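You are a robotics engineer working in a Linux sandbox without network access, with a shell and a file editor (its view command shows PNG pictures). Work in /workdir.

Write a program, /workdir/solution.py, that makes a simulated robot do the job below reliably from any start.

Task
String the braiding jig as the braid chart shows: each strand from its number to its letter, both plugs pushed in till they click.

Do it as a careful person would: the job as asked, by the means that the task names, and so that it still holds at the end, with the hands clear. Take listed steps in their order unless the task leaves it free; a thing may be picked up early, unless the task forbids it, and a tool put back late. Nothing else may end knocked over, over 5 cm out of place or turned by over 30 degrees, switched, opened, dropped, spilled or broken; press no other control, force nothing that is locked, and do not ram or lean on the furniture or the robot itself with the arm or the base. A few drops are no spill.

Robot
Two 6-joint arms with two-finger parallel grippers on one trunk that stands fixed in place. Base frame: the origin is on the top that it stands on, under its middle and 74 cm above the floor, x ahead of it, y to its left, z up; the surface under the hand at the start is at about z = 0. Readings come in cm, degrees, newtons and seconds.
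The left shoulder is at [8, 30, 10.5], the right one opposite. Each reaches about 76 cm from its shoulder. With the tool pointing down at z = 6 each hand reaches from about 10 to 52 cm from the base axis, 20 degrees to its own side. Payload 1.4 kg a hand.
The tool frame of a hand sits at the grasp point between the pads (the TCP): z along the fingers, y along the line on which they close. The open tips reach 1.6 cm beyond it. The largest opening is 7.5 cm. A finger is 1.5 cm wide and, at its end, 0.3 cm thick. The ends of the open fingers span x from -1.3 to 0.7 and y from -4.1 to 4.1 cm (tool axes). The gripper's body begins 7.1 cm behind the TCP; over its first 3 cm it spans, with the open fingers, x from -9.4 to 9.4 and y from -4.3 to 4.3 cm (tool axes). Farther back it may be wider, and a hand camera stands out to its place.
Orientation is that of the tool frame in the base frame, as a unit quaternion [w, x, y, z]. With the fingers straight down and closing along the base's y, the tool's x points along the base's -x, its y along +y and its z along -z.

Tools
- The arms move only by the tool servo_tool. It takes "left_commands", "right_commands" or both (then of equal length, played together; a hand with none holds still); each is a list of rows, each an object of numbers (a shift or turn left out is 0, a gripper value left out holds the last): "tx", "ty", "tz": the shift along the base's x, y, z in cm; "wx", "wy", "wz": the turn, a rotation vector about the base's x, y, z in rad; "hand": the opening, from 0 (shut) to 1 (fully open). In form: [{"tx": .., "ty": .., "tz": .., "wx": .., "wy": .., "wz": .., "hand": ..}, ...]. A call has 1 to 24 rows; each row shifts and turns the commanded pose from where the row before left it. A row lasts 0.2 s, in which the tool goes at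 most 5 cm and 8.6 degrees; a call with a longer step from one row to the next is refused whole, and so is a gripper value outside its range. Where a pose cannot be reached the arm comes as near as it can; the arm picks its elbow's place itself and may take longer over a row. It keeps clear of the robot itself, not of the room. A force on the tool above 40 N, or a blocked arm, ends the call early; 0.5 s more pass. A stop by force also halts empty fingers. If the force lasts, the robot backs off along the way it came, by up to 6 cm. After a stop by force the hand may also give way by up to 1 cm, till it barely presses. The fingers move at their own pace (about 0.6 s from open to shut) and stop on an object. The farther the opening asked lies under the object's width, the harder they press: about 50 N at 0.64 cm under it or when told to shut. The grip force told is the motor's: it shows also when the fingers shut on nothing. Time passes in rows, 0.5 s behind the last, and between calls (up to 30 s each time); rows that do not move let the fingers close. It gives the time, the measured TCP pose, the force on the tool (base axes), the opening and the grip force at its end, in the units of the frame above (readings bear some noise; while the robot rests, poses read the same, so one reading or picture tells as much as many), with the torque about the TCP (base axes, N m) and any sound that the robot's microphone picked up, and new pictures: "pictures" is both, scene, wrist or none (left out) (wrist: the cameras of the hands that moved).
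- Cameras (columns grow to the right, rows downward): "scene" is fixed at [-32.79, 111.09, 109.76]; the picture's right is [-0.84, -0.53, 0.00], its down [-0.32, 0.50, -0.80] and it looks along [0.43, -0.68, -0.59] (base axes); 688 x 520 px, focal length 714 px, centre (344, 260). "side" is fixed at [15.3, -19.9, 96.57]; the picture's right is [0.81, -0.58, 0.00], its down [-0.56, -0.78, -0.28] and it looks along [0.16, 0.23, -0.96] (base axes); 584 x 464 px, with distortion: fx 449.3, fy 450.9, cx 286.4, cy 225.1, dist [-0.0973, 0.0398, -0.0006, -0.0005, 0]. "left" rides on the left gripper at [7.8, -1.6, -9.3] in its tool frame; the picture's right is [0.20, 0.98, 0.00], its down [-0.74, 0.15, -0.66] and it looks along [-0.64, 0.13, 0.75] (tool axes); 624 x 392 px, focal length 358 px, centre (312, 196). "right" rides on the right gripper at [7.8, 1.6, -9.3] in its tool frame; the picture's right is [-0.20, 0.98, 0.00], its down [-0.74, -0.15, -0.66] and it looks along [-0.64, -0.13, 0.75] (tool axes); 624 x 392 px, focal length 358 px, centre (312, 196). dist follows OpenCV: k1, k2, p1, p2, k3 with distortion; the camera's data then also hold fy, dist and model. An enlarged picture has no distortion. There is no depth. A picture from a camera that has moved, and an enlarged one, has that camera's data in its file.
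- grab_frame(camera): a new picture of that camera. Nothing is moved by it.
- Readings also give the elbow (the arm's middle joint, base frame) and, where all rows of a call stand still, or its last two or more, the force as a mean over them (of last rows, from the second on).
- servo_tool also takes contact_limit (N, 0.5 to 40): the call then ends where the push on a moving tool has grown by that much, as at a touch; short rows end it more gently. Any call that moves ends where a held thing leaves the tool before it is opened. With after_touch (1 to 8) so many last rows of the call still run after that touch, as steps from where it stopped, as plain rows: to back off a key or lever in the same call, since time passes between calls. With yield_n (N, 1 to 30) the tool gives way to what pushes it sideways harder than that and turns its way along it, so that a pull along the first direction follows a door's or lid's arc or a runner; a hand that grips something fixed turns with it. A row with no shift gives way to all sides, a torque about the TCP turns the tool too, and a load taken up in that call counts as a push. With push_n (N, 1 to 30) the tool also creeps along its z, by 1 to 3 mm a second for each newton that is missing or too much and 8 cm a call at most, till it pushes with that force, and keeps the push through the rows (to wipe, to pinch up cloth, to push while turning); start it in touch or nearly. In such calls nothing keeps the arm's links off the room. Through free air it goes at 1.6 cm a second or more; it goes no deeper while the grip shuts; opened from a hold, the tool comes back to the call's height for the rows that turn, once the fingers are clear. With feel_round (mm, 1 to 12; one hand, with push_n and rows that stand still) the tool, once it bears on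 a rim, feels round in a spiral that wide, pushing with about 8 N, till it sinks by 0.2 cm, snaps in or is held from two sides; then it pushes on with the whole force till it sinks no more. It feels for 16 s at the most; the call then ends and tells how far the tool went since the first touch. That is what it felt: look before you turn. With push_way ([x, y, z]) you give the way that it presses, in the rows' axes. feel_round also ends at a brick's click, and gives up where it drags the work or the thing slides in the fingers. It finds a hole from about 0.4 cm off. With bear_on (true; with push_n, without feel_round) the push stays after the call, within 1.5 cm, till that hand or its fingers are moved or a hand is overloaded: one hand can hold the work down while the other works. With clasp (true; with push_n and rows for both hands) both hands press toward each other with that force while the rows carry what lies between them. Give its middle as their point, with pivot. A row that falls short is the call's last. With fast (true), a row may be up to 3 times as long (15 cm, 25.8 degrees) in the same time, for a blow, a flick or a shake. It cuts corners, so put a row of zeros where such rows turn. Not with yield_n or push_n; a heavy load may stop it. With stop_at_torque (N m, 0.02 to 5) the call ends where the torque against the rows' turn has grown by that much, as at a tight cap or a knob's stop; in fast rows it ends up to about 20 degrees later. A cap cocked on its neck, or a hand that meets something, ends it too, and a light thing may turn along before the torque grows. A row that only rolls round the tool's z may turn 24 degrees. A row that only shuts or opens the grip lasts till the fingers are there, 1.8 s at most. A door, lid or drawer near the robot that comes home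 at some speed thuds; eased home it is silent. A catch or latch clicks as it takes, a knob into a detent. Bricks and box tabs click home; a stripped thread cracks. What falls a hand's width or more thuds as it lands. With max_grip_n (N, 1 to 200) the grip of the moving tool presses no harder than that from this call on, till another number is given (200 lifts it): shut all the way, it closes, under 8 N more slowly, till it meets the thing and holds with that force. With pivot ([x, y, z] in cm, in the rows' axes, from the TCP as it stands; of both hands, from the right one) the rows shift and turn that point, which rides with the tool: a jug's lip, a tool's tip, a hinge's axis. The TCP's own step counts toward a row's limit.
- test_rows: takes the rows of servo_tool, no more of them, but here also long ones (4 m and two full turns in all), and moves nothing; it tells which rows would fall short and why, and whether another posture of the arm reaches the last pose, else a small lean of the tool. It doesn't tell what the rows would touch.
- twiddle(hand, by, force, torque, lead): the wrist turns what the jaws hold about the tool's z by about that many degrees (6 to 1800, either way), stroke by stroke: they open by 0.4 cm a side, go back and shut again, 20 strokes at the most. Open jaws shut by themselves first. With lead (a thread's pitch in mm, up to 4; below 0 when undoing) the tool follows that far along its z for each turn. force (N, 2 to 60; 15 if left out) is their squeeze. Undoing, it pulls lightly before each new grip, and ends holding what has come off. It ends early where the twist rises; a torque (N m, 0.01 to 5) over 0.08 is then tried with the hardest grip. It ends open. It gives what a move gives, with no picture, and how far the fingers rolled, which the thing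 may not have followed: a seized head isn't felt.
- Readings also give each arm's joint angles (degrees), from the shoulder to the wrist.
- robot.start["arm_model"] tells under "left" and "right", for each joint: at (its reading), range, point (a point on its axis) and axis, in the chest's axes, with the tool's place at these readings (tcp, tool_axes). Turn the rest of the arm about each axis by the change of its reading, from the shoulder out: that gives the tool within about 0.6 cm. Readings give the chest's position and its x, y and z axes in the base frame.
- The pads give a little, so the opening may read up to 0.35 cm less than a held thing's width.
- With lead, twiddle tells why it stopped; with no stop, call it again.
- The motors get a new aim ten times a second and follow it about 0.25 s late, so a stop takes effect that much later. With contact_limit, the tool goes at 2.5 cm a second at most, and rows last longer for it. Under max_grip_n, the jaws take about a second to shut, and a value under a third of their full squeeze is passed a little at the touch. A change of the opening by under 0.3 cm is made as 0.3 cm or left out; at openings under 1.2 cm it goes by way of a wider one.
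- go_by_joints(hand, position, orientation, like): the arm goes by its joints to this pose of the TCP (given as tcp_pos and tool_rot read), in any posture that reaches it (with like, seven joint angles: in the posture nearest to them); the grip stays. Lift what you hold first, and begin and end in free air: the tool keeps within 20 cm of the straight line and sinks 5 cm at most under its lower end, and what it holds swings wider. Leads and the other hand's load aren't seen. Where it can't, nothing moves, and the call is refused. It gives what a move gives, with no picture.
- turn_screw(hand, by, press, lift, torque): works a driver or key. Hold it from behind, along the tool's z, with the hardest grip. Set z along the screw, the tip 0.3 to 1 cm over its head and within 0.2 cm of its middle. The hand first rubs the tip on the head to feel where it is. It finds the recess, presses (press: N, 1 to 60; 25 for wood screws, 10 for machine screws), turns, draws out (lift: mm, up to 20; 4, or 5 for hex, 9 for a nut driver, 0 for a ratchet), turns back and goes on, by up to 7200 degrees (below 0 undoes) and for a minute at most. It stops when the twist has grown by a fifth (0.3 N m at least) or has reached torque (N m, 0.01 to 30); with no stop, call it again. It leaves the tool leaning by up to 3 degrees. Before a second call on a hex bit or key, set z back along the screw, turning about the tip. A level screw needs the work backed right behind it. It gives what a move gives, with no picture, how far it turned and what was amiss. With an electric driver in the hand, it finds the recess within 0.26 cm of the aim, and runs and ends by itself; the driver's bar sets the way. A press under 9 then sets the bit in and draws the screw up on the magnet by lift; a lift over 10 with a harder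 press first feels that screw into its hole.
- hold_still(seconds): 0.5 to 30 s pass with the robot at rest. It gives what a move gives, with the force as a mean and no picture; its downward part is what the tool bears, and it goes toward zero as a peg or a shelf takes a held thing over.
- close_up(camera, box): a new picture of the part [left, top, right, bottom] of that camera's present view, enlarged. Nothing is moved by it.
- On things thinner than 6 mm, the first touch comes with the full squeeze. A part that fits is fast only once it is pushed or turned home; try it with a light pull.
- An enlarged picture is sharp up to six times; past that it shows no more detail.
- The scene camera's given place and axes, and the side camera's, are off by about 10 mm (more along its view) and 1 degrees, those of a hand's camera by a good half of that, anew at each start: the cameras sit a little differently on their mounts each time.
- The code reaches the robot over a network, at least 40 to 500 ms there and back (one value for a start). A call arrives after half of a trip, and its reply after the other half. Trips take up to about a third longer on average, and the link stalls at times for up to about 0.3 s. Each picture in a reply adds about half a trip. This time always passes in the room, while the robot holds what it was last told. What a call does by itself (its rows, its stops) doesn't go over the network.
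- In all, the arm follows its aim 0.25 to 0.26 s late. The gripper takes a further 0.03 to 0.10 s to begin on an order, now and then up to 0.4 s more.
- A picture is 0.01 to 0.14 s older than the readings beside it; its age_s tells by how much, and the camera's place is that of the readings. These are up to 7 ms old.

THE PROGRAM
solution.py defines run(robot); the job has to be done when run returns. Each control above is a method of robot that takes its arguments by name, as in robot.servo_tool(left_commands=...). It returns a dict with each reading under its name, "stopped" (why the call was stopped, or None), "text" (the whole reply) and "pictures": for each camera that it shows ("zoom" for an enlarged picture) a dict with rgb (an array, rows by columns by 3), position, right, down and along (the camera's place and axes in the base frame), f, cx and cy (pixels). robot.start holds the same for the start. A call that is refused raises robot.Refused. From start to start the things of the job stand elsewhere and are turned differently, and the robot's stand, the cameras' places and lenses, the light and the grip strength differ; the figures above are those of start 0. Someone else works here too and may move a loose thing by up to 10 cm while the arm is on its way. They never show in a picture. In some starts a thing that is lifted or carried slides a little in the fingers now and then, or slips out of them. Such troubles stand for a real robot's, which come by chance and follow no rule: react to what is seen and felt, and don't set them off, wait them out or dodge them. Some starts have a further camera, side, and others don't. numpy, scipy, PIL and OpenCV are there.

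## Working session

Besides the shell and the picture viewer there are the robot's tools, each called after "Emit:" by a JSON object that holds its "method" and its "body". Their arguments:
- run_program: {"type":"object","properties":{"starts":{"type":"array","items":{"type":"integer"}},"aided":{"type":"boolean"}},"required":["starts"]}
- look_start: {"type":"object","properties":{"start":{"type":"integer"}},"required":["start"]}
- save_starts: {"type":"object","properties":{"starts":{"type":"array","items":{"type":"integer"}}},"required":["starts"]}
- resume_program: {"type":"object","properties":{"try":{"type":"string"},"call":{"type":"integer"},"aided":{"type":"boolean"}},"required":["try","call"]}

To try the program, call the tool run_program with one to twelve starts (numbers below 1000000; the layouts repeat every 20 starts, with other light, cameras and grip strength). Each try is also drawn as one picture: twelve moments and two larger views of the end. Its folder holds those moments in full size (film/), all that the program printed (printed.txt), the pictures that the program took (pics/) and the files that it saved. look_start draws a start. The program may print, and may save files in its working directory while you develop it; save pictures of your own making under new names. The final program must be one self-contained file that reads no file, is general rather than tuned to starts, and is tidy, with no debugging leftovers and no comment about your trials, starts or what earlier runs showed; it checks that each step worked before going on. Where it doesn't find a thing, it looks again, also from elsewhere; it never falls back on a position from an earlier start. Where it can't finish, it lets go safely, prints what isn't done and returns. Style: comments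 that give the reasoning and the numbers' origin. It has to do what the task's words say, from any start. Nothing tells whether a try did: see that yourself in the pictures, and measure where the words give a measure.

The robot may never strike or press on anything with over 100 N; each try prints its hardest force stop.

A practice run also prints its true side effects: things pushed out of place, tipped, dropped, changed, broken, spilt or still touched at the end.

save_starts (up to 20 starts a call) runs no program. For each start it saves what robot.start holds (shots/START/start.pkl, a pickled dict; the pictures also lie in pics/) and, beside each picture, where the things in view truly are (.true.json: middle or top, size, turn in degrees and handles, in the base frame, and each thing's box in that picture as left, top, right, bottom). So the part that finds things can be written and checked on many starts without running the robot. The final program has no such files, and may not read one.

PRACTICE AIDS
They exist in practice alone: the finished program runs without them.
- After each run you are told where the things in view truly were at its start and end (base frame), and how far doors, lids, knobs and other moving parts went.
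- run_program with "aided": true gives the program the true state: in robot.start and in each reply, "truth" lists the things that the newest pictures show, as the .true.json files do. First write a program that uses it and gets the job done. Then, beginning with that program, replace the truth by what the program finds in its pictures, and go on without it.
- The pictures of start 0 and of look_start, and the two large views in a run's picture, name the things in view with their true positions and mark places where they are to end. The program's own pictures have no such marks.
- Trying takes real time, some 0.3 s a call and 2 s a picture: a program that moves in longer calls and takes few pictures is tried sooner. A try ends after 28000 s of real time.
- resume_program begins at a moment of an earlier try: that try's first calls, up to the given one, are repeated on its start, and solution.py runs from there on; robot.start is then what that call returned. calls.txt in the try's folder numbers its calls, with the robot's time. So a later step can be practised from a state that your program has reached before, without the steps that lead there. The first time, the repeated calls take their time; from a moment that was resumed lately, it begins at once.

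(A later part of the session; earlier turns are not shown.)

View /workdir/tmp/side_0.png

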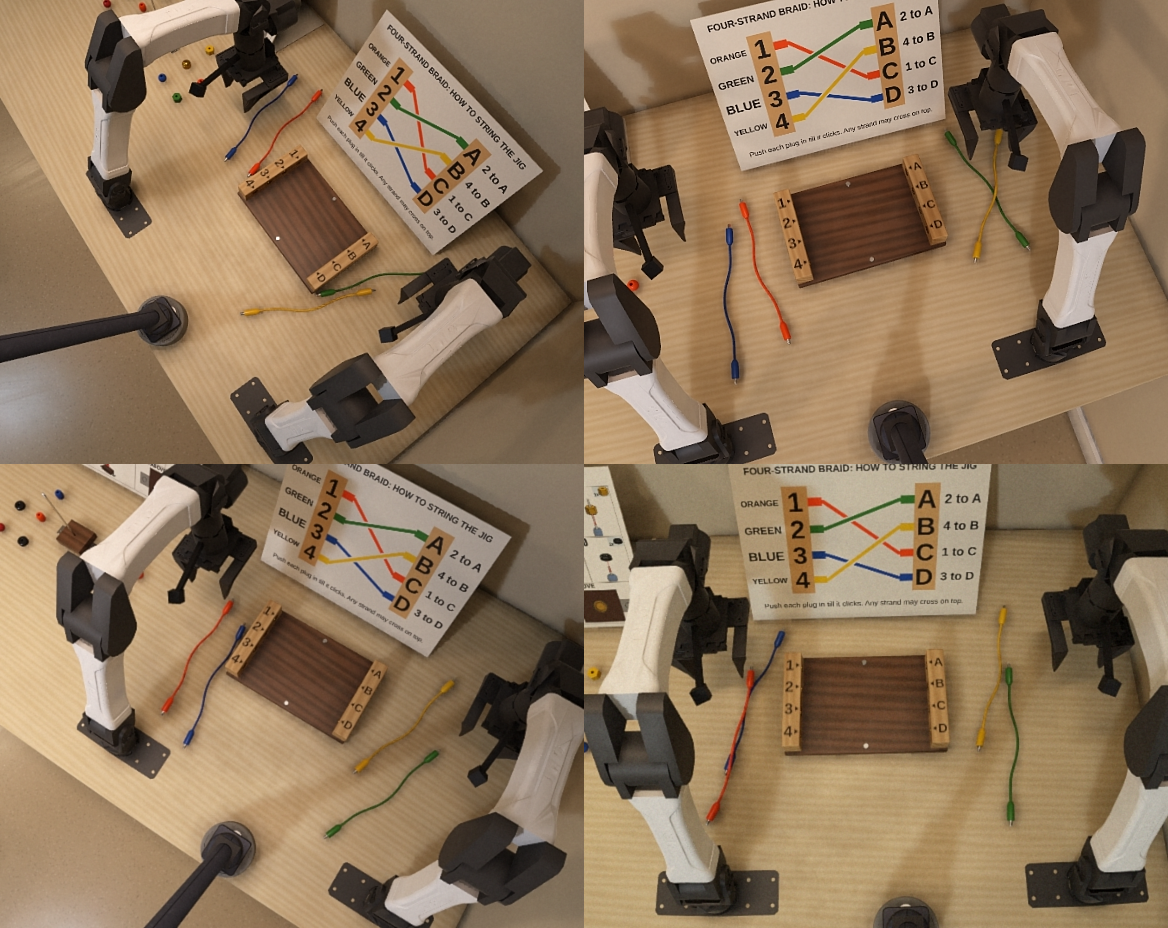

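View /workdir/tmp/side_4.png

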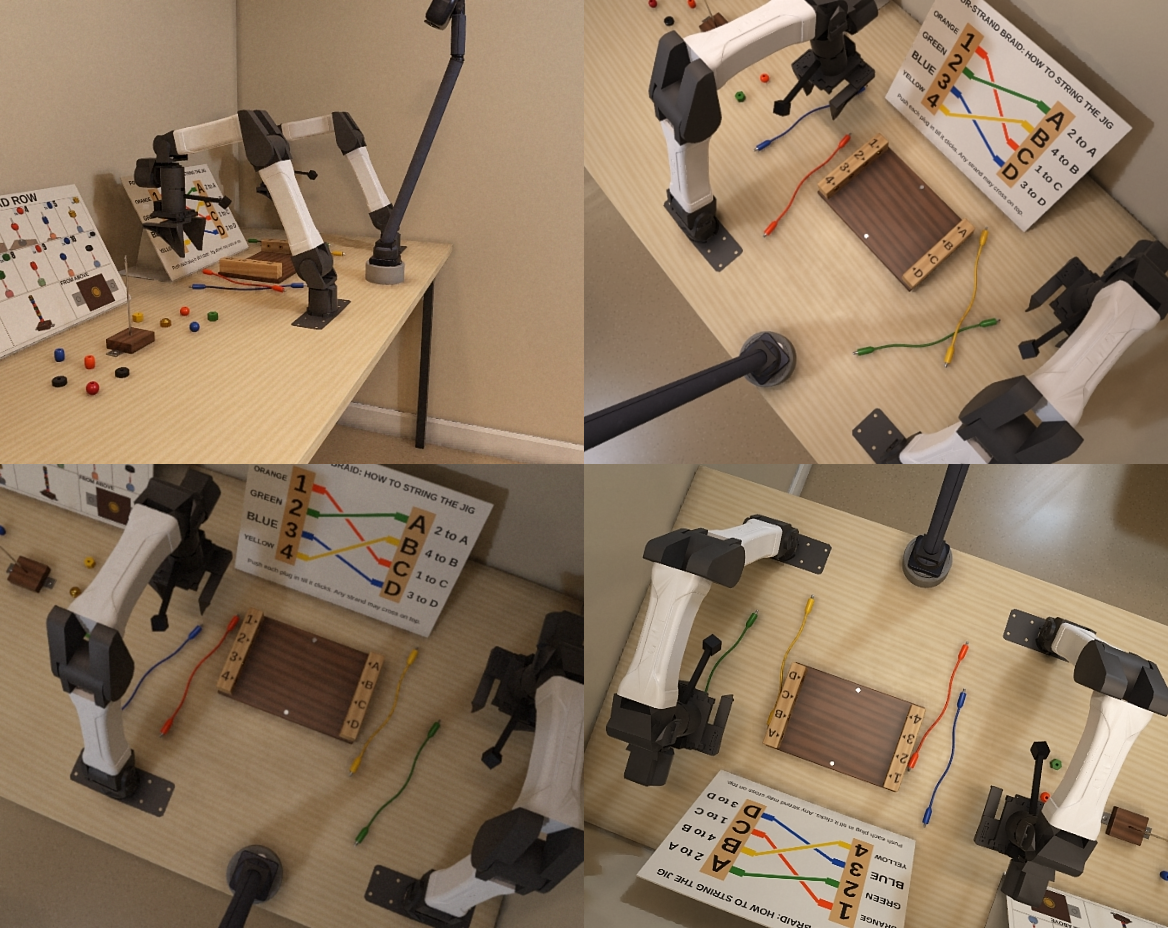

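View /workdir/tmp/side_8.png

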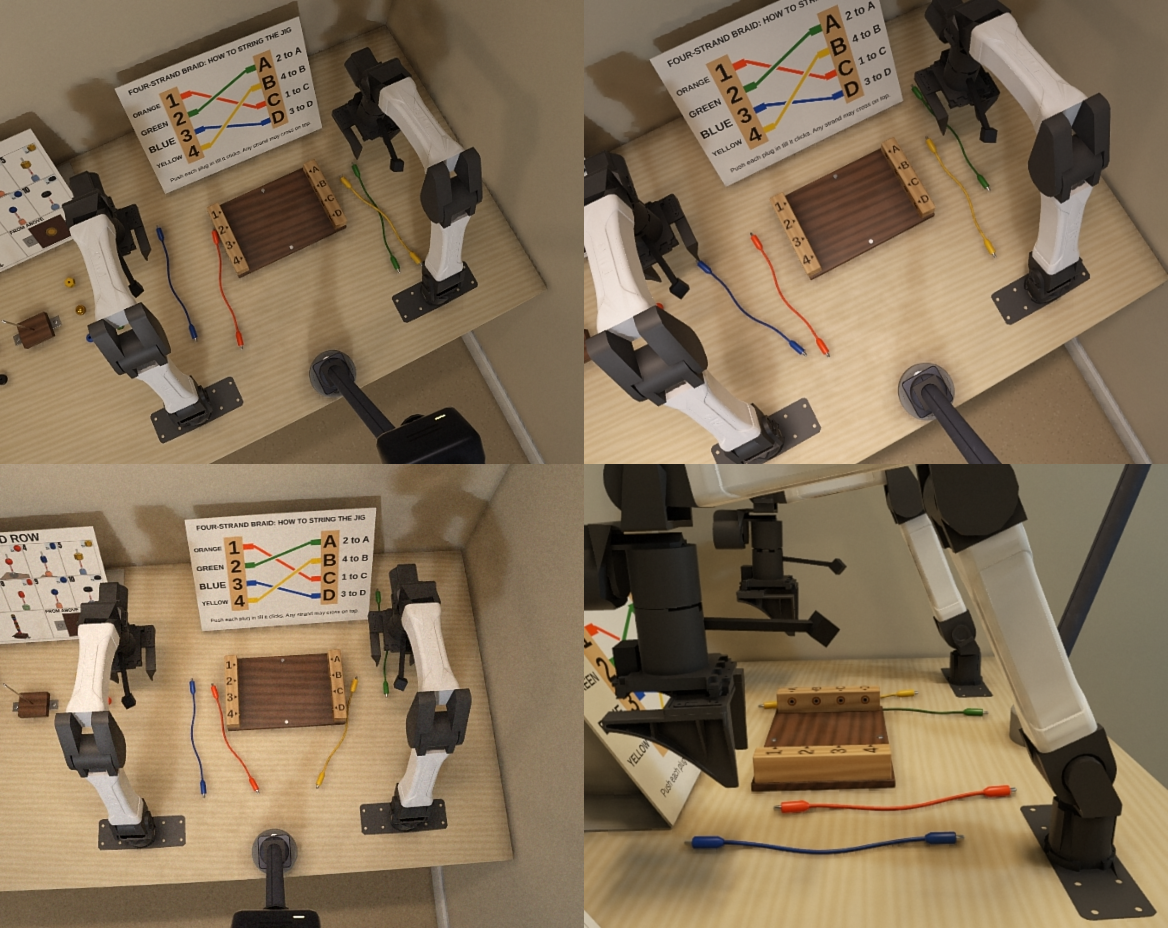

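View /workdir/tmp/side_12.png

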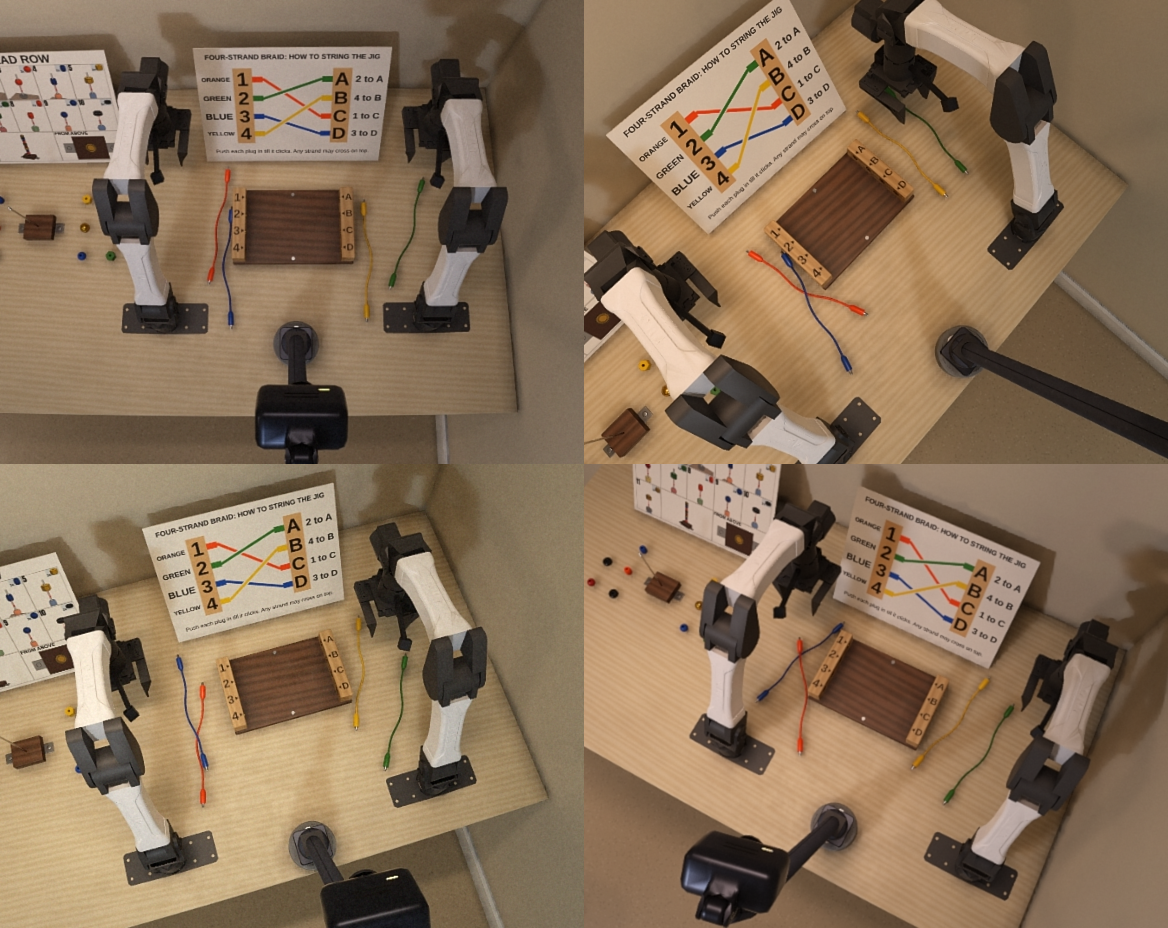

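View /workdir/tmp/side_16.png

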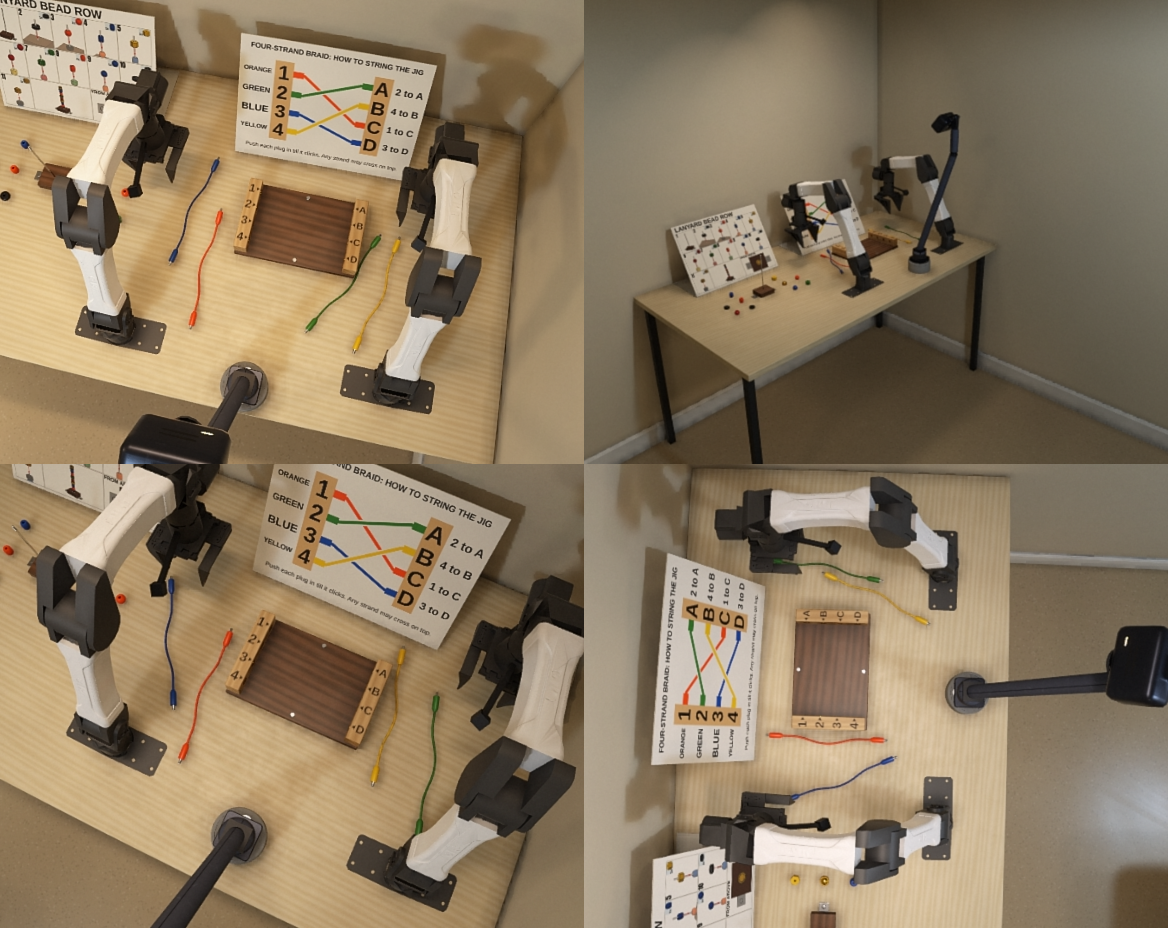

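```bash
cd /workdir; python3 -c "
import pickle,numpy as np,json,glob
from PIL import Image
ims=[pickle.load(open(f'shots/{i}/start.pkl','rb'))['pictures']['scene']['rgb'] for i in range(20)]
M=Image.new('RGB',(5*344,4*260))
for k,im in enumerate(ims): M.paste(Image.fromarray(im).resize((344,260),Image.LANCZOS),((k%5)*344,(k//5)*260))
M.save('tmp/scene_all.png')
names=set()
for i in range(20):
  T={}
  for f in glob.glob(f'shots/{i}/pics/*.true.json'):
    for t in json.load(open(f))['things']:
      names.add(t['name'])
      T[(t['name'],tuple(t['centre']))]=t
  print(i,' | '.join(f\"{k[0].split()[0][:2]} {k[1][0]:.0f},{k[1][1]:.0f},{k[1][2]} y{t.get('yaw'):.0f} t{t.get('tilt')}\" for k,t in sorted(T.items()) if 'plug' in k[0]))
  for k,t in T.items():
    if 'jig' in k[0] or 'chart' in k[0]: print('   ',t)
print(names)
s=pickle.load(open('shots/11/start.pkl','rb'))['pictures']['side']['rgb']
Image.fromarray(s[200:420,80:440]).resize((1440,880),Image.LANCZOS).save('tmp/z.png')
"
```

```text
0 bl 32,23,0.7 y-72 t90 | bl 56,31,0.7 y-72 t90 | gr 31,-15,0.6 y66 t90 | gr 54,-26,0.6 y63 t90 | or 35,17,0.7 y-73 t90 | or 59,24,0.7 y-73 t90 | ye 16,-9,0.6 y-117 t90 | ye 38,-20,0.6 y-115 t90
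1 bl 17,24,0.7 y-100 t90 | bl 42,20,0.7 y-100 t90 | gr 25,-32,0.7 y-74 t90 | gr 50,-27,0.7 y-78 t90 | or 21,14,0.7 y-85 t90 | or 46,16,0.7 y-85 t90 | ye 26,-24,0.7 y-121 t90 | ye 47,-36,0.7 y-121 t90
2 bl 13,18,0.7 y-82 t90 | bl 38,22,0.7 y-82 t90 | gr 13,-15,0.7 y-113 t90 | gr 36,-25,0.7 y-113 t90 | or 16,26,0.7 y-87 t90 | or 42,27,0.7 y-87 t90 | ye 26,-14,0.7 y-107 t90 | ye 50,-21,0.7 y-107 t90
3 bl 27,29,0.6 y-108 t90 | bl 51,21,0.6 y-110 t90 | gr 18,-18,0.7 y-95 t90 | gr 43,-21,0.7 y-95 t90 | or 19,32,0.7 y-110 t88 | or 43,26,0.7 y-94 t89 | ye 30,-14,0.7 y-105 t90 | ye 55,-21,0.7 y-105 t90
4 bl 18,16,0.7 y-64 t90 | bl 40,26,0.7 y-64 t90 | gr 27,-29,0.7 y-82 t90 | gr 52,-25,0.7 y-82 t90 | or 21,20,0.7 y-105 t88 | or 45,14,0.6 y-105 t90 | ye 19,-20,0.7 y-92 t90 | ye 44,-20,0.7 y-92 t90
5 bl 27,36,0.7 y-99 t90 | bl 51,32,0.7 y-99 t90 | gr 14,-11,0.6 y-120 t90 | gr 36,-23,0.6 y-120 t90 | or 16,20,0.7 y-79 t90 | or 41,24,0.7 y-79 t90 | ye 26,-23,0.7 y-61 t87 | ye 48,-10,0.6 y-61 t90
    {'name': 'braid chart', 'centre': [63.9, 5.5, 13.3], 'size': [42.0, 19.3, 26.5], 'yaw': -90.0, 'tilt': 0, 'foot_top_z': [0.0, 26.5], 'box': [0, 171, 242, 392]}
6 bl 15,37,0.7 y-110 t90 | bl 39,28,0.7 y-110 t90 | gr 13,-16,0.7 y-105 t90 | gr 37,-22,0.7 y-105 t90 | or 18,26,0.7 y-99 t90 | or 43,22,0.7 y-99 t90 | ye 25,-10,0.7 y-98 t90 | ye 50,-14,0.7 y-98 t90
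7 bl 24,16,0.7 y-88 t90 | bl 49,17,0.7 y-88 t90 | gr 23,-30,0.7 y-101 t90 | gr 48,-35,0.7 y-101 t90 | or 15,13,0.7 y-96 t90 | or 40,11,0.7 y-96 t90 | ye 16,-20,0.7 y-88 t90 | ye 41,-19,0.7 y-88 t90
8 bl 22,24,0.7 y-95 t90 | bl 46,22,0.7 y-95 t90 | gr 16,-25,0.7 y-94 t90 | gr 41,-27,0.7 y-95 t90 | or 16,15,0.7 y-101 t90 | or 40,10,0.7 y-101 t90 | ye 14,-30,0.6 y-77 t90 | ye 39,-23,0.6 y-75 t90
9 bl 18,17,0.7 y-67 t90 | bl 41,27,0.7 y-67 t90 | gr 30,-31,0.7 y-86 t90 | gr 55,-29,0.7 y-86 t90 | or 16,13,0.7 y-84 t90 | or 41,16,0.7 y-84 t90 | ye 17,-25,0.7 y-92 t90 | ye 42,-26,0.7 y-92 t90
10 bl 15,16,0.7 y-85 t90 | bl 40,18,0.7 y-85 t90 | gr 36,-29,0.7 y-92 t90 | gr 62,-30,0.7 y-92 t90 | or 15,4,0.7 y-66 t90 | or 39,12,0.7 y-75 t90 | ye 16,-11,0.6 y-116 t90 | ye 38,-22,0.6 y-112 t90
    {'name': 'braid chart', 'centre': [64.5, -5.6, 13.3], 'size': [42.0, 19.3, 26.5], 'yaw': -89.0, 'tilt': 0, 'foot_top_z': [0.0, 26.5], 'box': [0, 196, 98, 306]}
11 bl 19,27,0.7 y-91 t90 | bl 44,27,0.7 y-91 t90 | gr 8,-10,0.7 y-100 t90 | gr 33,-15,0.7 y-100 t90 | or 11,17,0.7 y-85 t90 | or 36,20,0.7 y-85 t90 | ye 18,-21,0.7 y-79 t90 | ye 43,-17,0.7 y-79 t90
    {'name': 'braid chart', 'centre': [58.8, 2.2, 13.3], 'size': [42.0, 19.3, 26.5], 'yaw': -89.0, 'tilt': 0, 'foot_top_z': [0.0, 26.5], 'box': [0, 118, 202, 392]}
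12 bl 6,15,0.6 y-87 t90 | bl 31,15,0.6 y-92 t90 | gr 14,-22,0.7 y-109 t90 | gr 38,-31,0.7 y-109 t90 | or 16,20,0.7 y-102 t90 | or 41,16,0.7 y-93 t90 | ye 7,-16,0.7 y-91 t90 | ye 32,-16,0.7 y-91 t90
13 bl 15,17,0.7 y-109 t90 | bl 39,10,0.7 y-101 t86 | gr 25,-31,0.7 y-98 t90 | gr 50,-34,0.7 y-98 t90 | or 20,8,0.7 y-71 t90 | or 45,14,0.7 y-78 t90 | ye 25,-23,0.7 y-94 t90 | ye 50,-25,0.7 y-94 t90
14 bl 24,18,0.7 y-89 t87 | bl 49,18,0.6 y-89 t90 | gr 13,-22,0.7 y-119 t90 | gr 35,-34,0.7 y-119 t90 | or 16,20,0.7 y-104 t90 | or 41,14,0.7 y-103 t90 | ye 24,-18,0.7 y-110 t90 | ye 47,-26,0.7 y-110 t90
15 bl 19,29,0.7 y-108 t90 | bl 43,21,0.7 y-109 t90 | gr 17,-20,0.7 y-100 t90 | gr 42,-24,0.7 y-100 t90 | or 12,16,0.7 y118 t90 | or 34,28,0.7 y120 t90 | ye 21,-10,0.7 y-104 t90 | ye 46,-16,0.7 y-104 t90
16 bl 24,23,0.7 y-98 t90 | bl 49,19,0.7 y-98 t90 | gr 16,-11,0.6 y-117 t90 | gr 38,-22,0.6 y-115 t90 | or 11,15,0.7 y-89 t90 | or 36,15,0.7 y-89 t90 | ye 14,-22,0.7 y-102 t90 | ye 38,-27,0.7 y-102 t90
17 bl 23,26,0.7 y-119 t90 | bl 44,14,0.7 y-119 t90 | gr 21,-28,0.7 y-96 t90 | gr 46,-30,0.7 y-96 t90 | or 17,19,0.6 y-88 t90 | or 42,19,0.7 y-89 t87 | ye 23,-21,0.7 y-88 t90 | ye 48,-20,0.7 y-88 t90
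18 bl 18,23,0.7 y-61 t90 | bl 40,35,0.7 y-61 t90 | gr 14,-30,0.7 y-77 t90 | gr 39,-24,0.7 y-77 t90 | or 9,17,0.7 y-84 t90 | or 34,19,0.7 y-84 t90 | ye 20,-19,0.7 y-81 t90 | ye 45,-15,0.7 y-81 t90
19 bl 18,16,0.7 y-67 t90 | bl 41,26,0.7 y-67 t90 | gr 23,-27,0.7 y-99 t90 | gr 47,-31,0.7 y-99 t90 | or 20,12,0.7 y-91 t90 | or 46,11,0.7 y-91 t90 | ye 11,-17,0.7 y-114 t90 | ye 34,-28,0.7 y-114 t90
{'blue strand', 'blue cord plug', 'bead leaflet', 'green strand', 'round bead', 'yellow cord plug', 'orange strand', 'orange cord plug', 'brass stopper', 'green cord plug', 'hex bead', 'braid chart', 'yellow strand'}
```

View /workdir/tmp/scene_all.png

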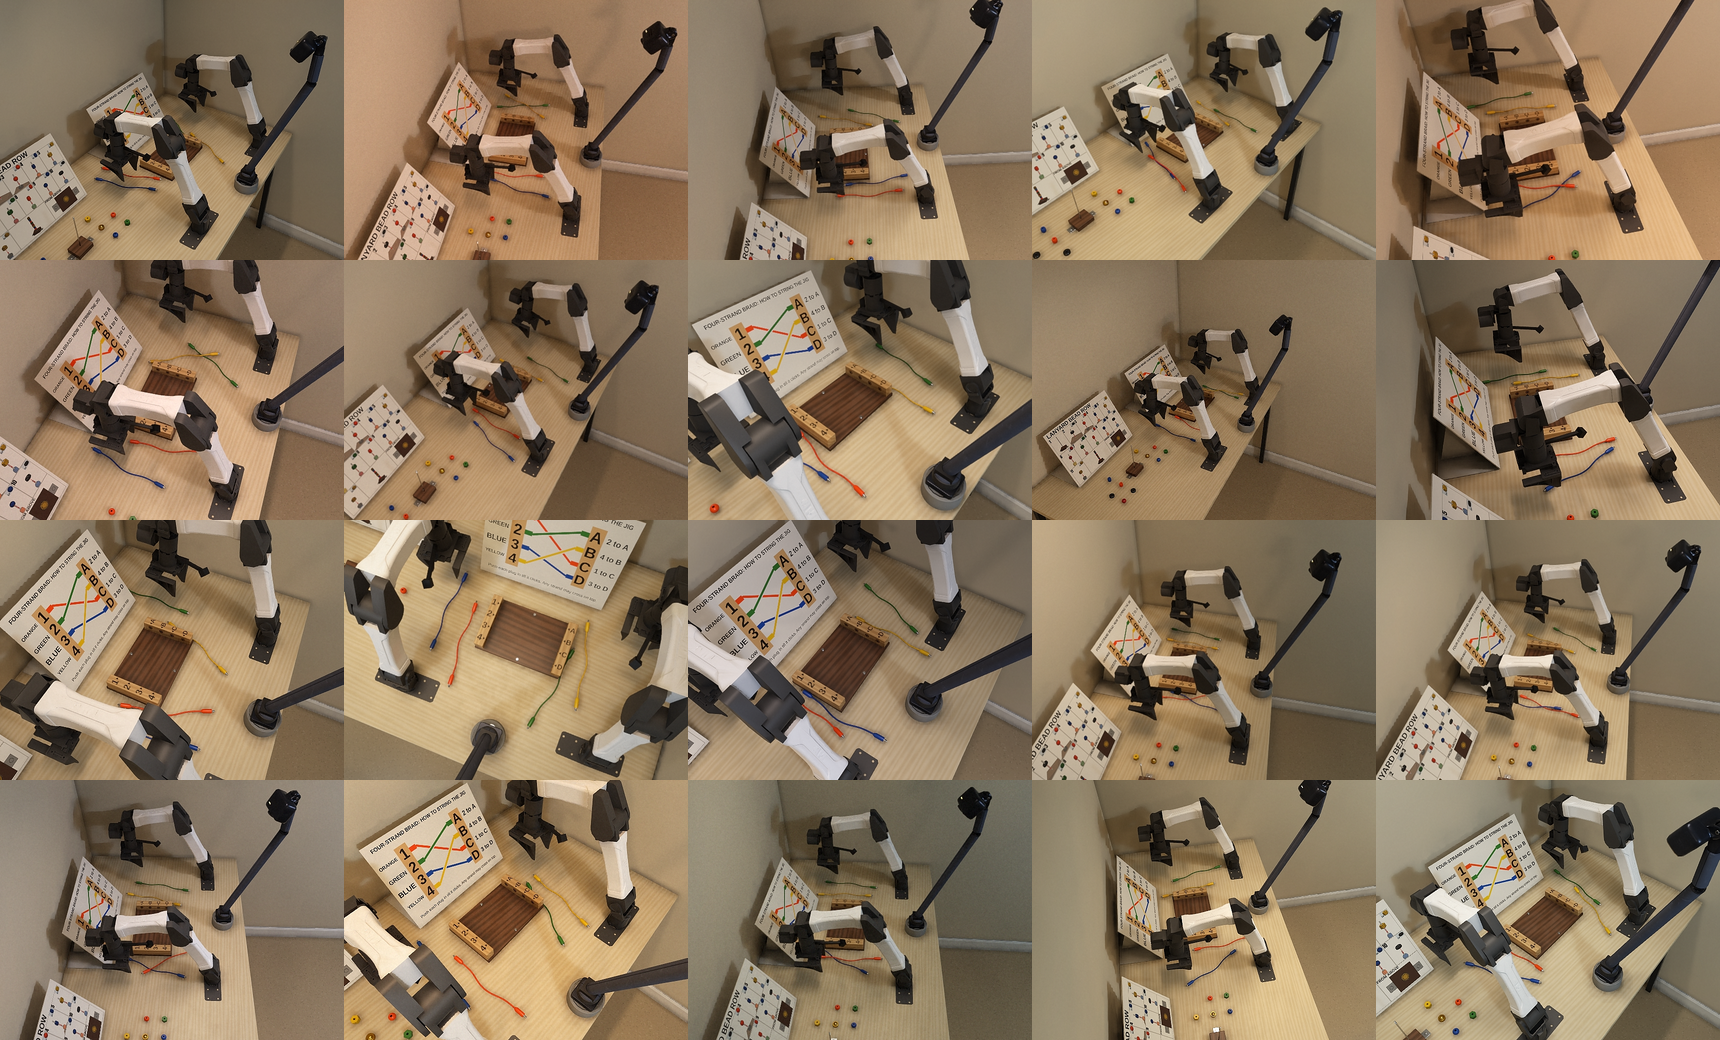

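View /workdir/tmp/z.png

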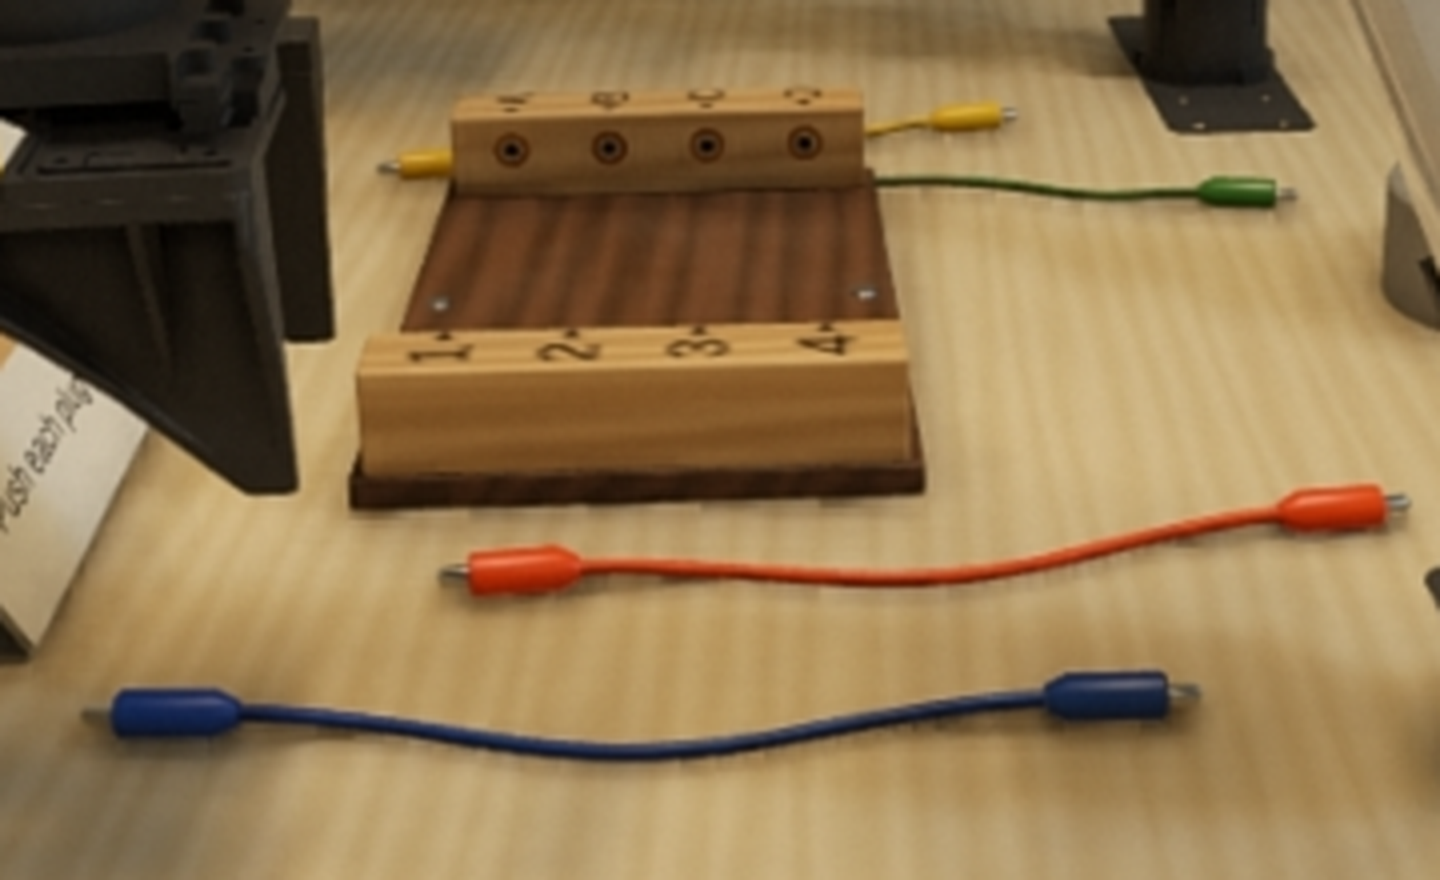

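```bash
mkdir -p /workdir/dev; cd /workdir/dev; cat > kin.py <<'E'
import numpy as np
from scipy.spatial.transform import Rotation as Rot
def rot(v): return Rot.from_rotvec(v).as_matrix()
class Kin:
    def __init__(s,start,side):
        m=start['arm_model'][side]; C=np.array(start['chest axes']).T; c=np.array(start['chest position'])
        k=[0,1,3,4,5,6]
        s.at=np.radians(np.array(m['at'])[k]); s.rng=np.radians(np.array(m['range'])[k])
        s.pt=np.array(m['point'])[k]@C.T+c; ax=np.array(m['axis'])[k]@C.T; s.ax=ax/np.linalg.norm(ax,axis=1)[:,None]
        s.tcp=C@np.array(m['tcp'])+c; s.R=Rot.from_matrix(C@np.array(m['tool_axes']).T).as_matrix()
    def fk(s,q):
        R=np.eye(3);t=np.zeros(3);P=[];A=[]
        for i in range(6):
            P.append(R@s.pt[i]+t);A.append(R@s.ax[i])
            Ri=rot(s.ax[i]*(q[i]-s.at[i])); t=t+R@(s.pt[i]-Ri@s.pt[i]); R=R@Ri
        return R@s.tcp+t,R@s.R,np.array(P),np.array(A)
    def ik(s,p,R,q=None):
        q=s.at.copy() if q is None else q.copy()
        for it in range(60):
            p0,R0,P,A=s.fk(q)
            e=np.r_[p-p0,20*Rot.from_matrix(R@R0.T).as_rotvec()]
            if np.abs(e).max()<0.01: break
            J=np.vstack([np.cross(A,p0-P).T,20*A.T])
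            d=np.linalg.solve(J.T@J+1.0*np.eye(6),J.T@e)
            q=q+d*min(1,0.4/np.abs(d).max())
        mar=np.degrees(np.minimum(q-s.rng[:,0],s.rng[:,1]-q))
        return q,np.abs(e).max(),mar
def toolR(view,pitch=0,roll=0):
    # view: azimuth of tool -x ; pitch>0: fingers lean towards view dir ; roll>0: fingers lean to the left of view
    R0=np.diag([-1.,1,-1])
    return rot([0,0,np.radians(view)])@rot([np.radians(roll),0,0])@rot([0,-np.radians(pitch),0])@R0
E
python3 -c "
from kin import *
import pickle
np.set_printoptions(precision=0,suppress=True,linewidth=150)
s=pickle.load(open('../shots/0/start.pkl','rb'))
K=Kin(s,'left')
print(toolR(0,20,0)[:,2],toolR(0,0,20)[:,2]*10)
for p in [(44,8,3.5),(48,3,3.5),(48,3,8),(32,8,3.5),(26,14,3.5)]:
  for view,pitch,roll in [(-90,0,0),(-90,0,15),(-90,10,15),(-90,10,25),(-90,-15,25),(90,0,0),(90,0,-20),(90,-20,-20)]:
    q,e,m=K.ik(np.array(p),toolR(view,pitch,roll)); print(p,view,pitch,roll,np.degrees(q),'err %.2f'%e,'mar %.0f'%m.min())
"

```

```text
[ 0.  0. -1.] [ 0.  3. -9.]
(44, 8, 3.5) -90 0 0 [ 35.  46.  60.  73.  90. -55.] err 0.00 mar 15
(44, 8, 3.5) -90 0 15 [ 38.  34.  83.  51.  99. -53.] err 0.00 mar 37
(44, 8, 3.5) -90 10 15 [ 35.  28.  91.  43.  90. -56.] err 0.00 mar 45
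(44, 8, 3.5) -90 10 25 [ 37.  22. 103.  29.  97. -56.] err 0.00 mar 59
(44, 8, 3.5) -90 -15 25 [ 44.  39.  80.  54. 118. -45.] err 0.00 mar 34
(44, 8, 3.5) 90 0 0 [ 25.  35.  80.  66.  90. 115.] err 0.00 mar 3
(44, 8, 3.5) 90 0 -20 [ 29.  20. 105.  37.  99. 117.] err 0.00 mar 1
(44, 8, 3.5) 90 -20 -20 [ 20.  18. 115.  22.  78. 109.] err 0.01 mar 9
(48, 3, 3.5) -90 0 0 [ 37.  77.   3. 100.  90. -53.] err 1.15 mar -12
(48, 3, 3.5) -90 0 15 [ 40.  50.  55.  63. 100. -51.] err 0.00 mar 25
(48, 3, 3.5) -90 10 15 [ 37.  42.  68.  52.  91. -54.] err 0.00 mar 36
(48, 3, 3.5) -90 10 25 [ 39.  35.  83.  36.  97. -55.] err 0.00 mar 52
(48, 3, 3.5) -90 -15 25 [ 45.  57.  47.  68. 118. -43.] err 0.00 mar 20
(48, 3, 3.5) 90 0 0 [ 28.  51.  52.  77.  90. 118.] err 0.00 mar -0
(48, 3, 3.5) 90 0 -20 [ 32.  33.  86.  44. 100. 120.] err 0.00 mar -2
(48, 3, 3.5) 90 -20 -20 [ 25.  29.  99.  26.  80. 114.] err 0.00 mar 4
(48, 3, 8) -90 0 0 [ 37.  74.  -2. 106.  90. -53.] err 1.99 mar -18
(48, 3, 8) -90 0 15 [ 40.  52.  42.  75. 100. -51.] err 0.00 mar 13
(48, 3, 8) -90 10 15 [ 37.  42.  59.  62.  91. -54.] err 0.00 mar 26
(48, 3, 8) -90 10 25 [ 39.  33.  76.  45.  97. -55.] err 0.00 mar 43
(48, 3, 8) -90 -15 25 [ 45.  59.  33.  81. 118. -43.] err 0.00 mar 7
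(48, 3, 8) 90 0 0 [ 28.  53.  38.  89.  90. 118.] err 0.01 mar -1
(48, 3, 8) 90 0 -20 [ 32.  31.  79.  53. 100. 120.] err 0.00 mar -2
(48, 3, 8) 90 -20 -20 [ 25.  25.  93.  35.  80. 114.] err 0.00 mar 4
(32, 8, 3.5) -90 0 0 [ 45.  24.  96.  60.  90. -45.] err 0.00 mar 28
(32, 8, 3.5) -90 0 15 [ 51.  16. 109.  46. 102. -40.] err 0.01 mar 42
(32, 8, 3.5) -90 10 15 [ 47.   9. 117.  37.  94. -44.] err 0.00 mar 51
(32, 8, 3.5) -90 10 25 [ 51.   5. 125.  26. 103. -43.] err 0.00 mar 50
(32, 8, 3.5) -90 -15 25 [ 57.  25. 102.  53. 119. -29.] err 0.00 mar 35
(32, 8, 3.5) 90 0 0 [ 34.  13. 112.  56.  90. 124.] err 0.00 mar -6
(32, 8, 3.5) 90 0 -20 [ 41.   0. 129.  36. 103. 129.] err 0.00 mar -11
(32, 8, 3.5) 90 -20 -20 [ 30.  -5. 141.  17.  82. 118.] err 0.00 mar -0
(26, 14, 3.5) -90 0 0 [ 46.   7. 119.  55.  90. -44.] err 0.01 mar 33
(26, 14, 3.5) -90 0 15 [ 52.  -1. 129.  43. 102. -38.] err 0.00 mar 45
(26, 14, 3.5) -90 10 15 [ 48.  -9. 135.  37.  94. -44.] err 0.00 mar 40
(26, 14, 3.5) -90 10 25 [ 54. -14. 142.  29. 104. -41.] err 0.00 mar 33
(26, 14, 3.5) -90 -15 25 [ 61.   9. 123.  49. 119. -25.] err 0.00 mar 39
(26, 14, 3.5) 90 0 0 [ 30.  -5. 130.  55.  90. 120.] err 0.00 mar -2
(26, 14, 3.5) 90 0 -20 [ 39. -20. 145.  39. 102. 127.] err 0.00 mar -9
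(26, 14, 3.5) 90 -20 -20 [ 22. -26. 155.  25.  79. 111.] err 0.00 mar 7
```

```bash
cd /workdir/dev; cat > base0.py <<'E'
import numpy as np, pickle, time
from scipy.spatial.transform import Rotation as Rot
np.set_printoptions(precision=2,suppress=True,linewidth=160)
def rot(v): return Rot.from_rotvec(v).as_matrix()
def toolR(view,pitch=0,roll=0):
    return rot([0,0,np.radians(view)])@rot([np.radians(roll),0,0])@rot([0,-np.radians(pitch),0])@np.diag([-1.,1,-1])
def quatR(q): return Rot.from_quat([q[1],q[2],q[3],q[0]]).as_matrix()
class Bot:
    def __init__(s,robot):
        s.r=robot; s.last=dict(robot.start); s.log=[]
        s.cmd={h:s.pose(h) for h in('left','right')}
    def pose(s,h): return np.array(s.last[h+'_tcp_pos']),quatR(s.last[h+'_tool_rot'])
    def call(s,name,tag='',**k):
        t=time.time(); o=getattr(s.r,name)(**k)
        s.last.update({a:b for a,b in o.items()})
        s.log.append((tag,name,k,o))
        return o
    def move(s,tag='',step=3.0,rest=0,kw={},**goals):
        n=1
        for h,g in goals.items():
            p,R=s.cmd[h]
            n=max(n,int(np.ceil(np.linalg.norm(np.array(g[0])-p)/step)),int(np.ceil(Rot.from_matrix(g[1]@R.T).magnitude()/0.14)))
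        assert n+rest<=24,n
        a={}
        for h,g in goals.items():
            p,R=s.cmd[h]; d=(np.array(g[0])-p)/n; w=Rot.from_matrix(g[1]@R.T).as_rotvec()/n
            row=dict(zip(('tx','ty','tz','wx','wy','wz'),map(float,np.r_[d,w])))
            if len(g)>2: row['hand']=g[2]
            a[h+'_commands']=[row]*n+[{'tx':0.0}]*rest
            s.cmd[h]=(np.array(g[0],float),g[1])
        o=s.call('servo_tool',tag,**a,**kw)
        for h,g in goals.items():
            p,R=s.pose(h)
            print(tag,h,'t',o.get('clock'),'err',p-s.cmd[h][0],np.degrees(Rot.from_matrix(R@s.cmd[h][1].T).as_rotvec()),'F',o.get(h+'_ft_force'),'w',o.get(h+'_gripper_width'),o.get(h+'_grip_force'),o['stopped'])
        return o
    def save(s):
        pickle.dump(s.log,open('log.pkl','wb'))
E
cat > e1.py <<'E'
def run(robot):
    b=Bot(robot)
    print(robot.start.get('truth'))
    t0=time.time()
    o=b.move('up',left=([30,20,18],toolR(-45,25,0)),right=([30,-20,18],toolR(45,25,0)),kw=dict(pictures='both'))
    print(o['text']); print(list(o.keys()))
    o=b.move('zero',left=b.cmd['left'],right=b.cmd['right'])
    o=b.move('lookL',left=([33,14,12],toolR(-90,0,15),0.2),right=([24,-22,16],toolR(45,25,0),0.2),kw=dict(pictures='wrist'))
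    o=b.call('close_up','cu',camera='left',box=[156,0,468,196]); print(o['text']); print({k:v for k,v in o['pictures']['zoom'].items() if k!='rgb'},o['pictures']['zoom']['rgb'].shape)
    o=b.call('close_up','cu',camera='right',box=[156,0,468,196])
    o=b.call('close_up','side',camera='side',box=[0,0,300,300]); print({k:v for k,v in o['pictures']['zoom'].items() if k!='rgb'},o['pictures']['zoom']['rgb'].shape)
    o=b.move('lookL2',left=([33,4,8],toolR(-90,0,15),1.0),kw=dict(pictures='wrist'))
    o=b.call('grab_frame','g',camera='right'); print(o['text'])
    o=b.call('close_up','side',camera='side',box=[120,100,420,400])
    o=b.move('lookL3',left=([33,4,8],toolR(-90,0,15),0.16),rest=3,kw=dict(pictures='wrist'))
    o=b.call('grab_frame','g',camera='right')
    o=b.call('close_up','side',camera='side',box=[120,100,420,400])
    for i in range(4):
        p,R=b.cmd['left']; b.move('small',left=(p+[0.1,0,0],R))
    for i in range(4):
        p,R=b.cmd['left']; b.move('small',left=(p+[0,0,0.1],R))
    o=b.move('back',left=([24,22,16],toolR(-45,25,0)))
    o=b.move('lookR',right=([33,-14,12],toolR(90,0,-15),0.2),kw=dict(pictures='wrist'))
    o=b.move('lookR2',right=([33,-4,8],toolR(90,0,-15),0.2),kw=dict(pictures='wrist'))
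    o=b.call('grab_frame','g',camera='left')
    print('wall',time.time()-t0)
    b.save()
E
cat base0.py e1.py > ../solution.py
```

```text
(no output)
```

Emit:
{"method": "run_program", "body": {"starts": [11], "aided": true}}

```text
start 11: the program ran to its end; ended at 25 s after 24 calls; force stops 0; side effects: none; picture: runs/002_start11/film.png
truly, at the start (base frame, cm): orange strand middle [23.5, 19.0, 0.4]; orange cord plug middle [11.0, 17.3, 0.7], turned -85.0 degrees; orange cord plug middle [36.0, 19.6, 0.7], turned -85.0 degrees; green strand middle [20.3, -13.1, 0.4]; green cord plug middle [8.0, -10.3, 0.7], turned -100.0 degrees; green cord plug middle [32.8, -14.7, 0.7], turned -100.0 degrees; blue strand middle [31.9, 27.5, 0.4]; blue cord plug middle [19.4, 27.1, 0.7], turned -91.0 degrees; blue cord plug middle [44.5, 26.7, 0.7], turned -91.0 degrees; yellow strand middle [30.8, -19.5, 0.4]; yellow cord plug middle [18.3, -21.4, 0.7], turned -79.0 degrees; yellow cord plug middle [43.0, -16.6, 0.7], turned -79.0 degrees; round bead middle [32.5, 43.5, 0.9], turned -73.0 degrees; hex bead middle [39.5, 50.5, 0.8], turned -39.0 degrees; braid chart middle [58.8, 2.2, 13.3], turned -89.0 degrees; bead leaflet middle [58.9, 61.5, 13.3], turned -90.0 degrees
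truly, at the end (base frame, cm): orange strand middle [23.5, 19.0, 0.4]; orange cord plug middle [11.0, 17.3, 0.7], turned -85.0 degrees; orange cord plug middle [36.0, 19.6, 0.7], turned -85.0 degrees; green strand middle [20.3, -13.1, 0.4]; green cord plug middle [8.0, -10.3, 0.7], turned -100.0 degrees; green cord plug middle [32.8, -14.7, 0.7], turned -100.0 degrees; blue strand middle [31.9, 27.5, 0.4]; blue cord plug middle [19.4, 27.1, 0.7], turned -91.0 degrees; blue cord plug middle [44.5, 26.7, 0.7], turned -91.0 degrees; yellow strand middle [30.8, -19.5, 0.4]; yellow cord plug middle [18.3, -21.4, 0.7], turned -79.0 degrees; yellow cord plug middle [43.0, -16.6, 0.7], turned -79.0 degrees; braid chart middle [58.8, 2.2, 13.3], turned -89.0 degrees; brass stopper middle [32.5, 50.5, 0.8], turned 90.0 degrees; hex bead middle [39.5, 50.5, 0.8], turned -39.0 degrees
ce', 'left_joint angles', 'left_elbow', 'right_tcp_pos', 'right_tool_rot', 'right_ft_force', 'right_torque', 'right_gripper_width', 'right_grip_force', 'right_joint angles', 'right_elbow', "left joints allow a turn about the tool's z of", "right joints allow a turn about the tool's z of", 'chest position', 'chest axes', 'truth', 'pictures']
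zero left t 3.3 err [0.01 0.31 0.06] [0.14 0.53 0.84] F [0.5, 0.2, 0.3] w 7.5 0.0 None
zero right t 3.3 err [ 0.05 -0.08 -0.03] [-0.24  0.34 -0.62] F [1.5, 0.7, 0.5] w 7.5 0.0 None
lookL left t 5.4 err [-0.31  0.32  0.07] [-0.41  0.37  0.6 ] F [-1.3, 1.6, -0.4] w 1.5 0.0 None
lookL right t 5.4 err [0.43 0.09 0.17] [ 0.23 -0.96  0.28] F [0.1, 0.5, 0.8] w 1.46 0.1 None
2.00 times; it has an f, cx and cy of its own
{'position': array([28.71, 22.12, 20.6 ]), 'right': array([0.95, 0.21, 0.24]), 'down': array([-0.01, -0.73,  0.68]), 'along': array([ 0.32, -0.65, -0.69]), 'f': 715.7, 'cx': 312.0, 'cy': 392.0, 'age_s': 0.097} (392, 624, 3)
{'position': array([28.63, 78.89, 33.92]), 'right': array([-1.  ,  0.04,  0.  ]), 'down': array([ 0.01,  0.3 , -0.95]), 'along': array([-0.04, -0.95, -0.3 ]), 'f': 859.2, 'cx': 474.2, 'cy': 347.3, 'age_s': 0.101} (462, 584, 3)
lookL2 left t 8.0 err [-0.27  0.46  0.05] [-0.    0.87 -0.  ] F [-0.6, 2.6, -0.5] w 7.5 0.1 None
taken
lookL3 left t 10.6 err [-0.2   0.31  0.  ] [0.08 0.45 0.01] F [0.3, 0.6, -0.9] w 1.18 0.1 None
small left t 12.2 err [-0.25  0.28  0.04] [0.08 0.45 0.01] F [-1.1, 1.9, 0.1] w 1.18 0.0 None
small left t 13.2 err [-0.36  0.31  0.04] [0.16 0.37 0.02] F [0.1, 1.2, -0.3] w 1.18 0.0 None
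small left t 14.1 err [-0.33  0.25  0.04] [-0.01  0.38  0.08] F [0.0, 0.8, -0.7] w 1.18 0.1 None
small left t 14.9 err [-0.35  0.16  0.03] [-0.01  0.38  0.08] F [-0.7, 1.7, -0.4] w 1.18 0.1 None
small left t 15.8 err [-0.27  0.12  0.01] [-0.19  0.38  0.22] F [-0.7, 1.4, -0.5] w 1.18 0.0 None
small left t 16.8 err [-0.25  0.07 -0.05] [-0.18  0.21  0.14] F [-0.5, 1.1, 0.1] w 1.18 0.1 None
small left t 17.7 err [-0.16 -0.04  0.06] [-0.44 -0.03  0.27] F [-1.0, 1.4, -1.3] w 1.18 0.0 None
small left t 18.6 err [-0.16 -0.05 -0.04] [-0.44 -0.03  0.27] F [-0.3, 0.6, -0.3] w 1.18 0.1 None
back left t 20.9 err [ 0.33 -0.22  0.27] [ 0.05 -0.8  -0.11] F [-0.2, -1.0, 0.3] w 1.18 0.1 None
lookR right t 23.2 err [-0.45 -0.36  0.07] [ 0.29  0.62 -0.37] F [0.7, -1.2, -0.4] w 1.46 0.0 None
lookR2 right t 24.8 err [-0.23 -0.46  0.13] [0.05 0.46 0.25] F [-1.3, -1.8, -1.3] w 1.46 0.1 None
wall 19.682233333587646
```

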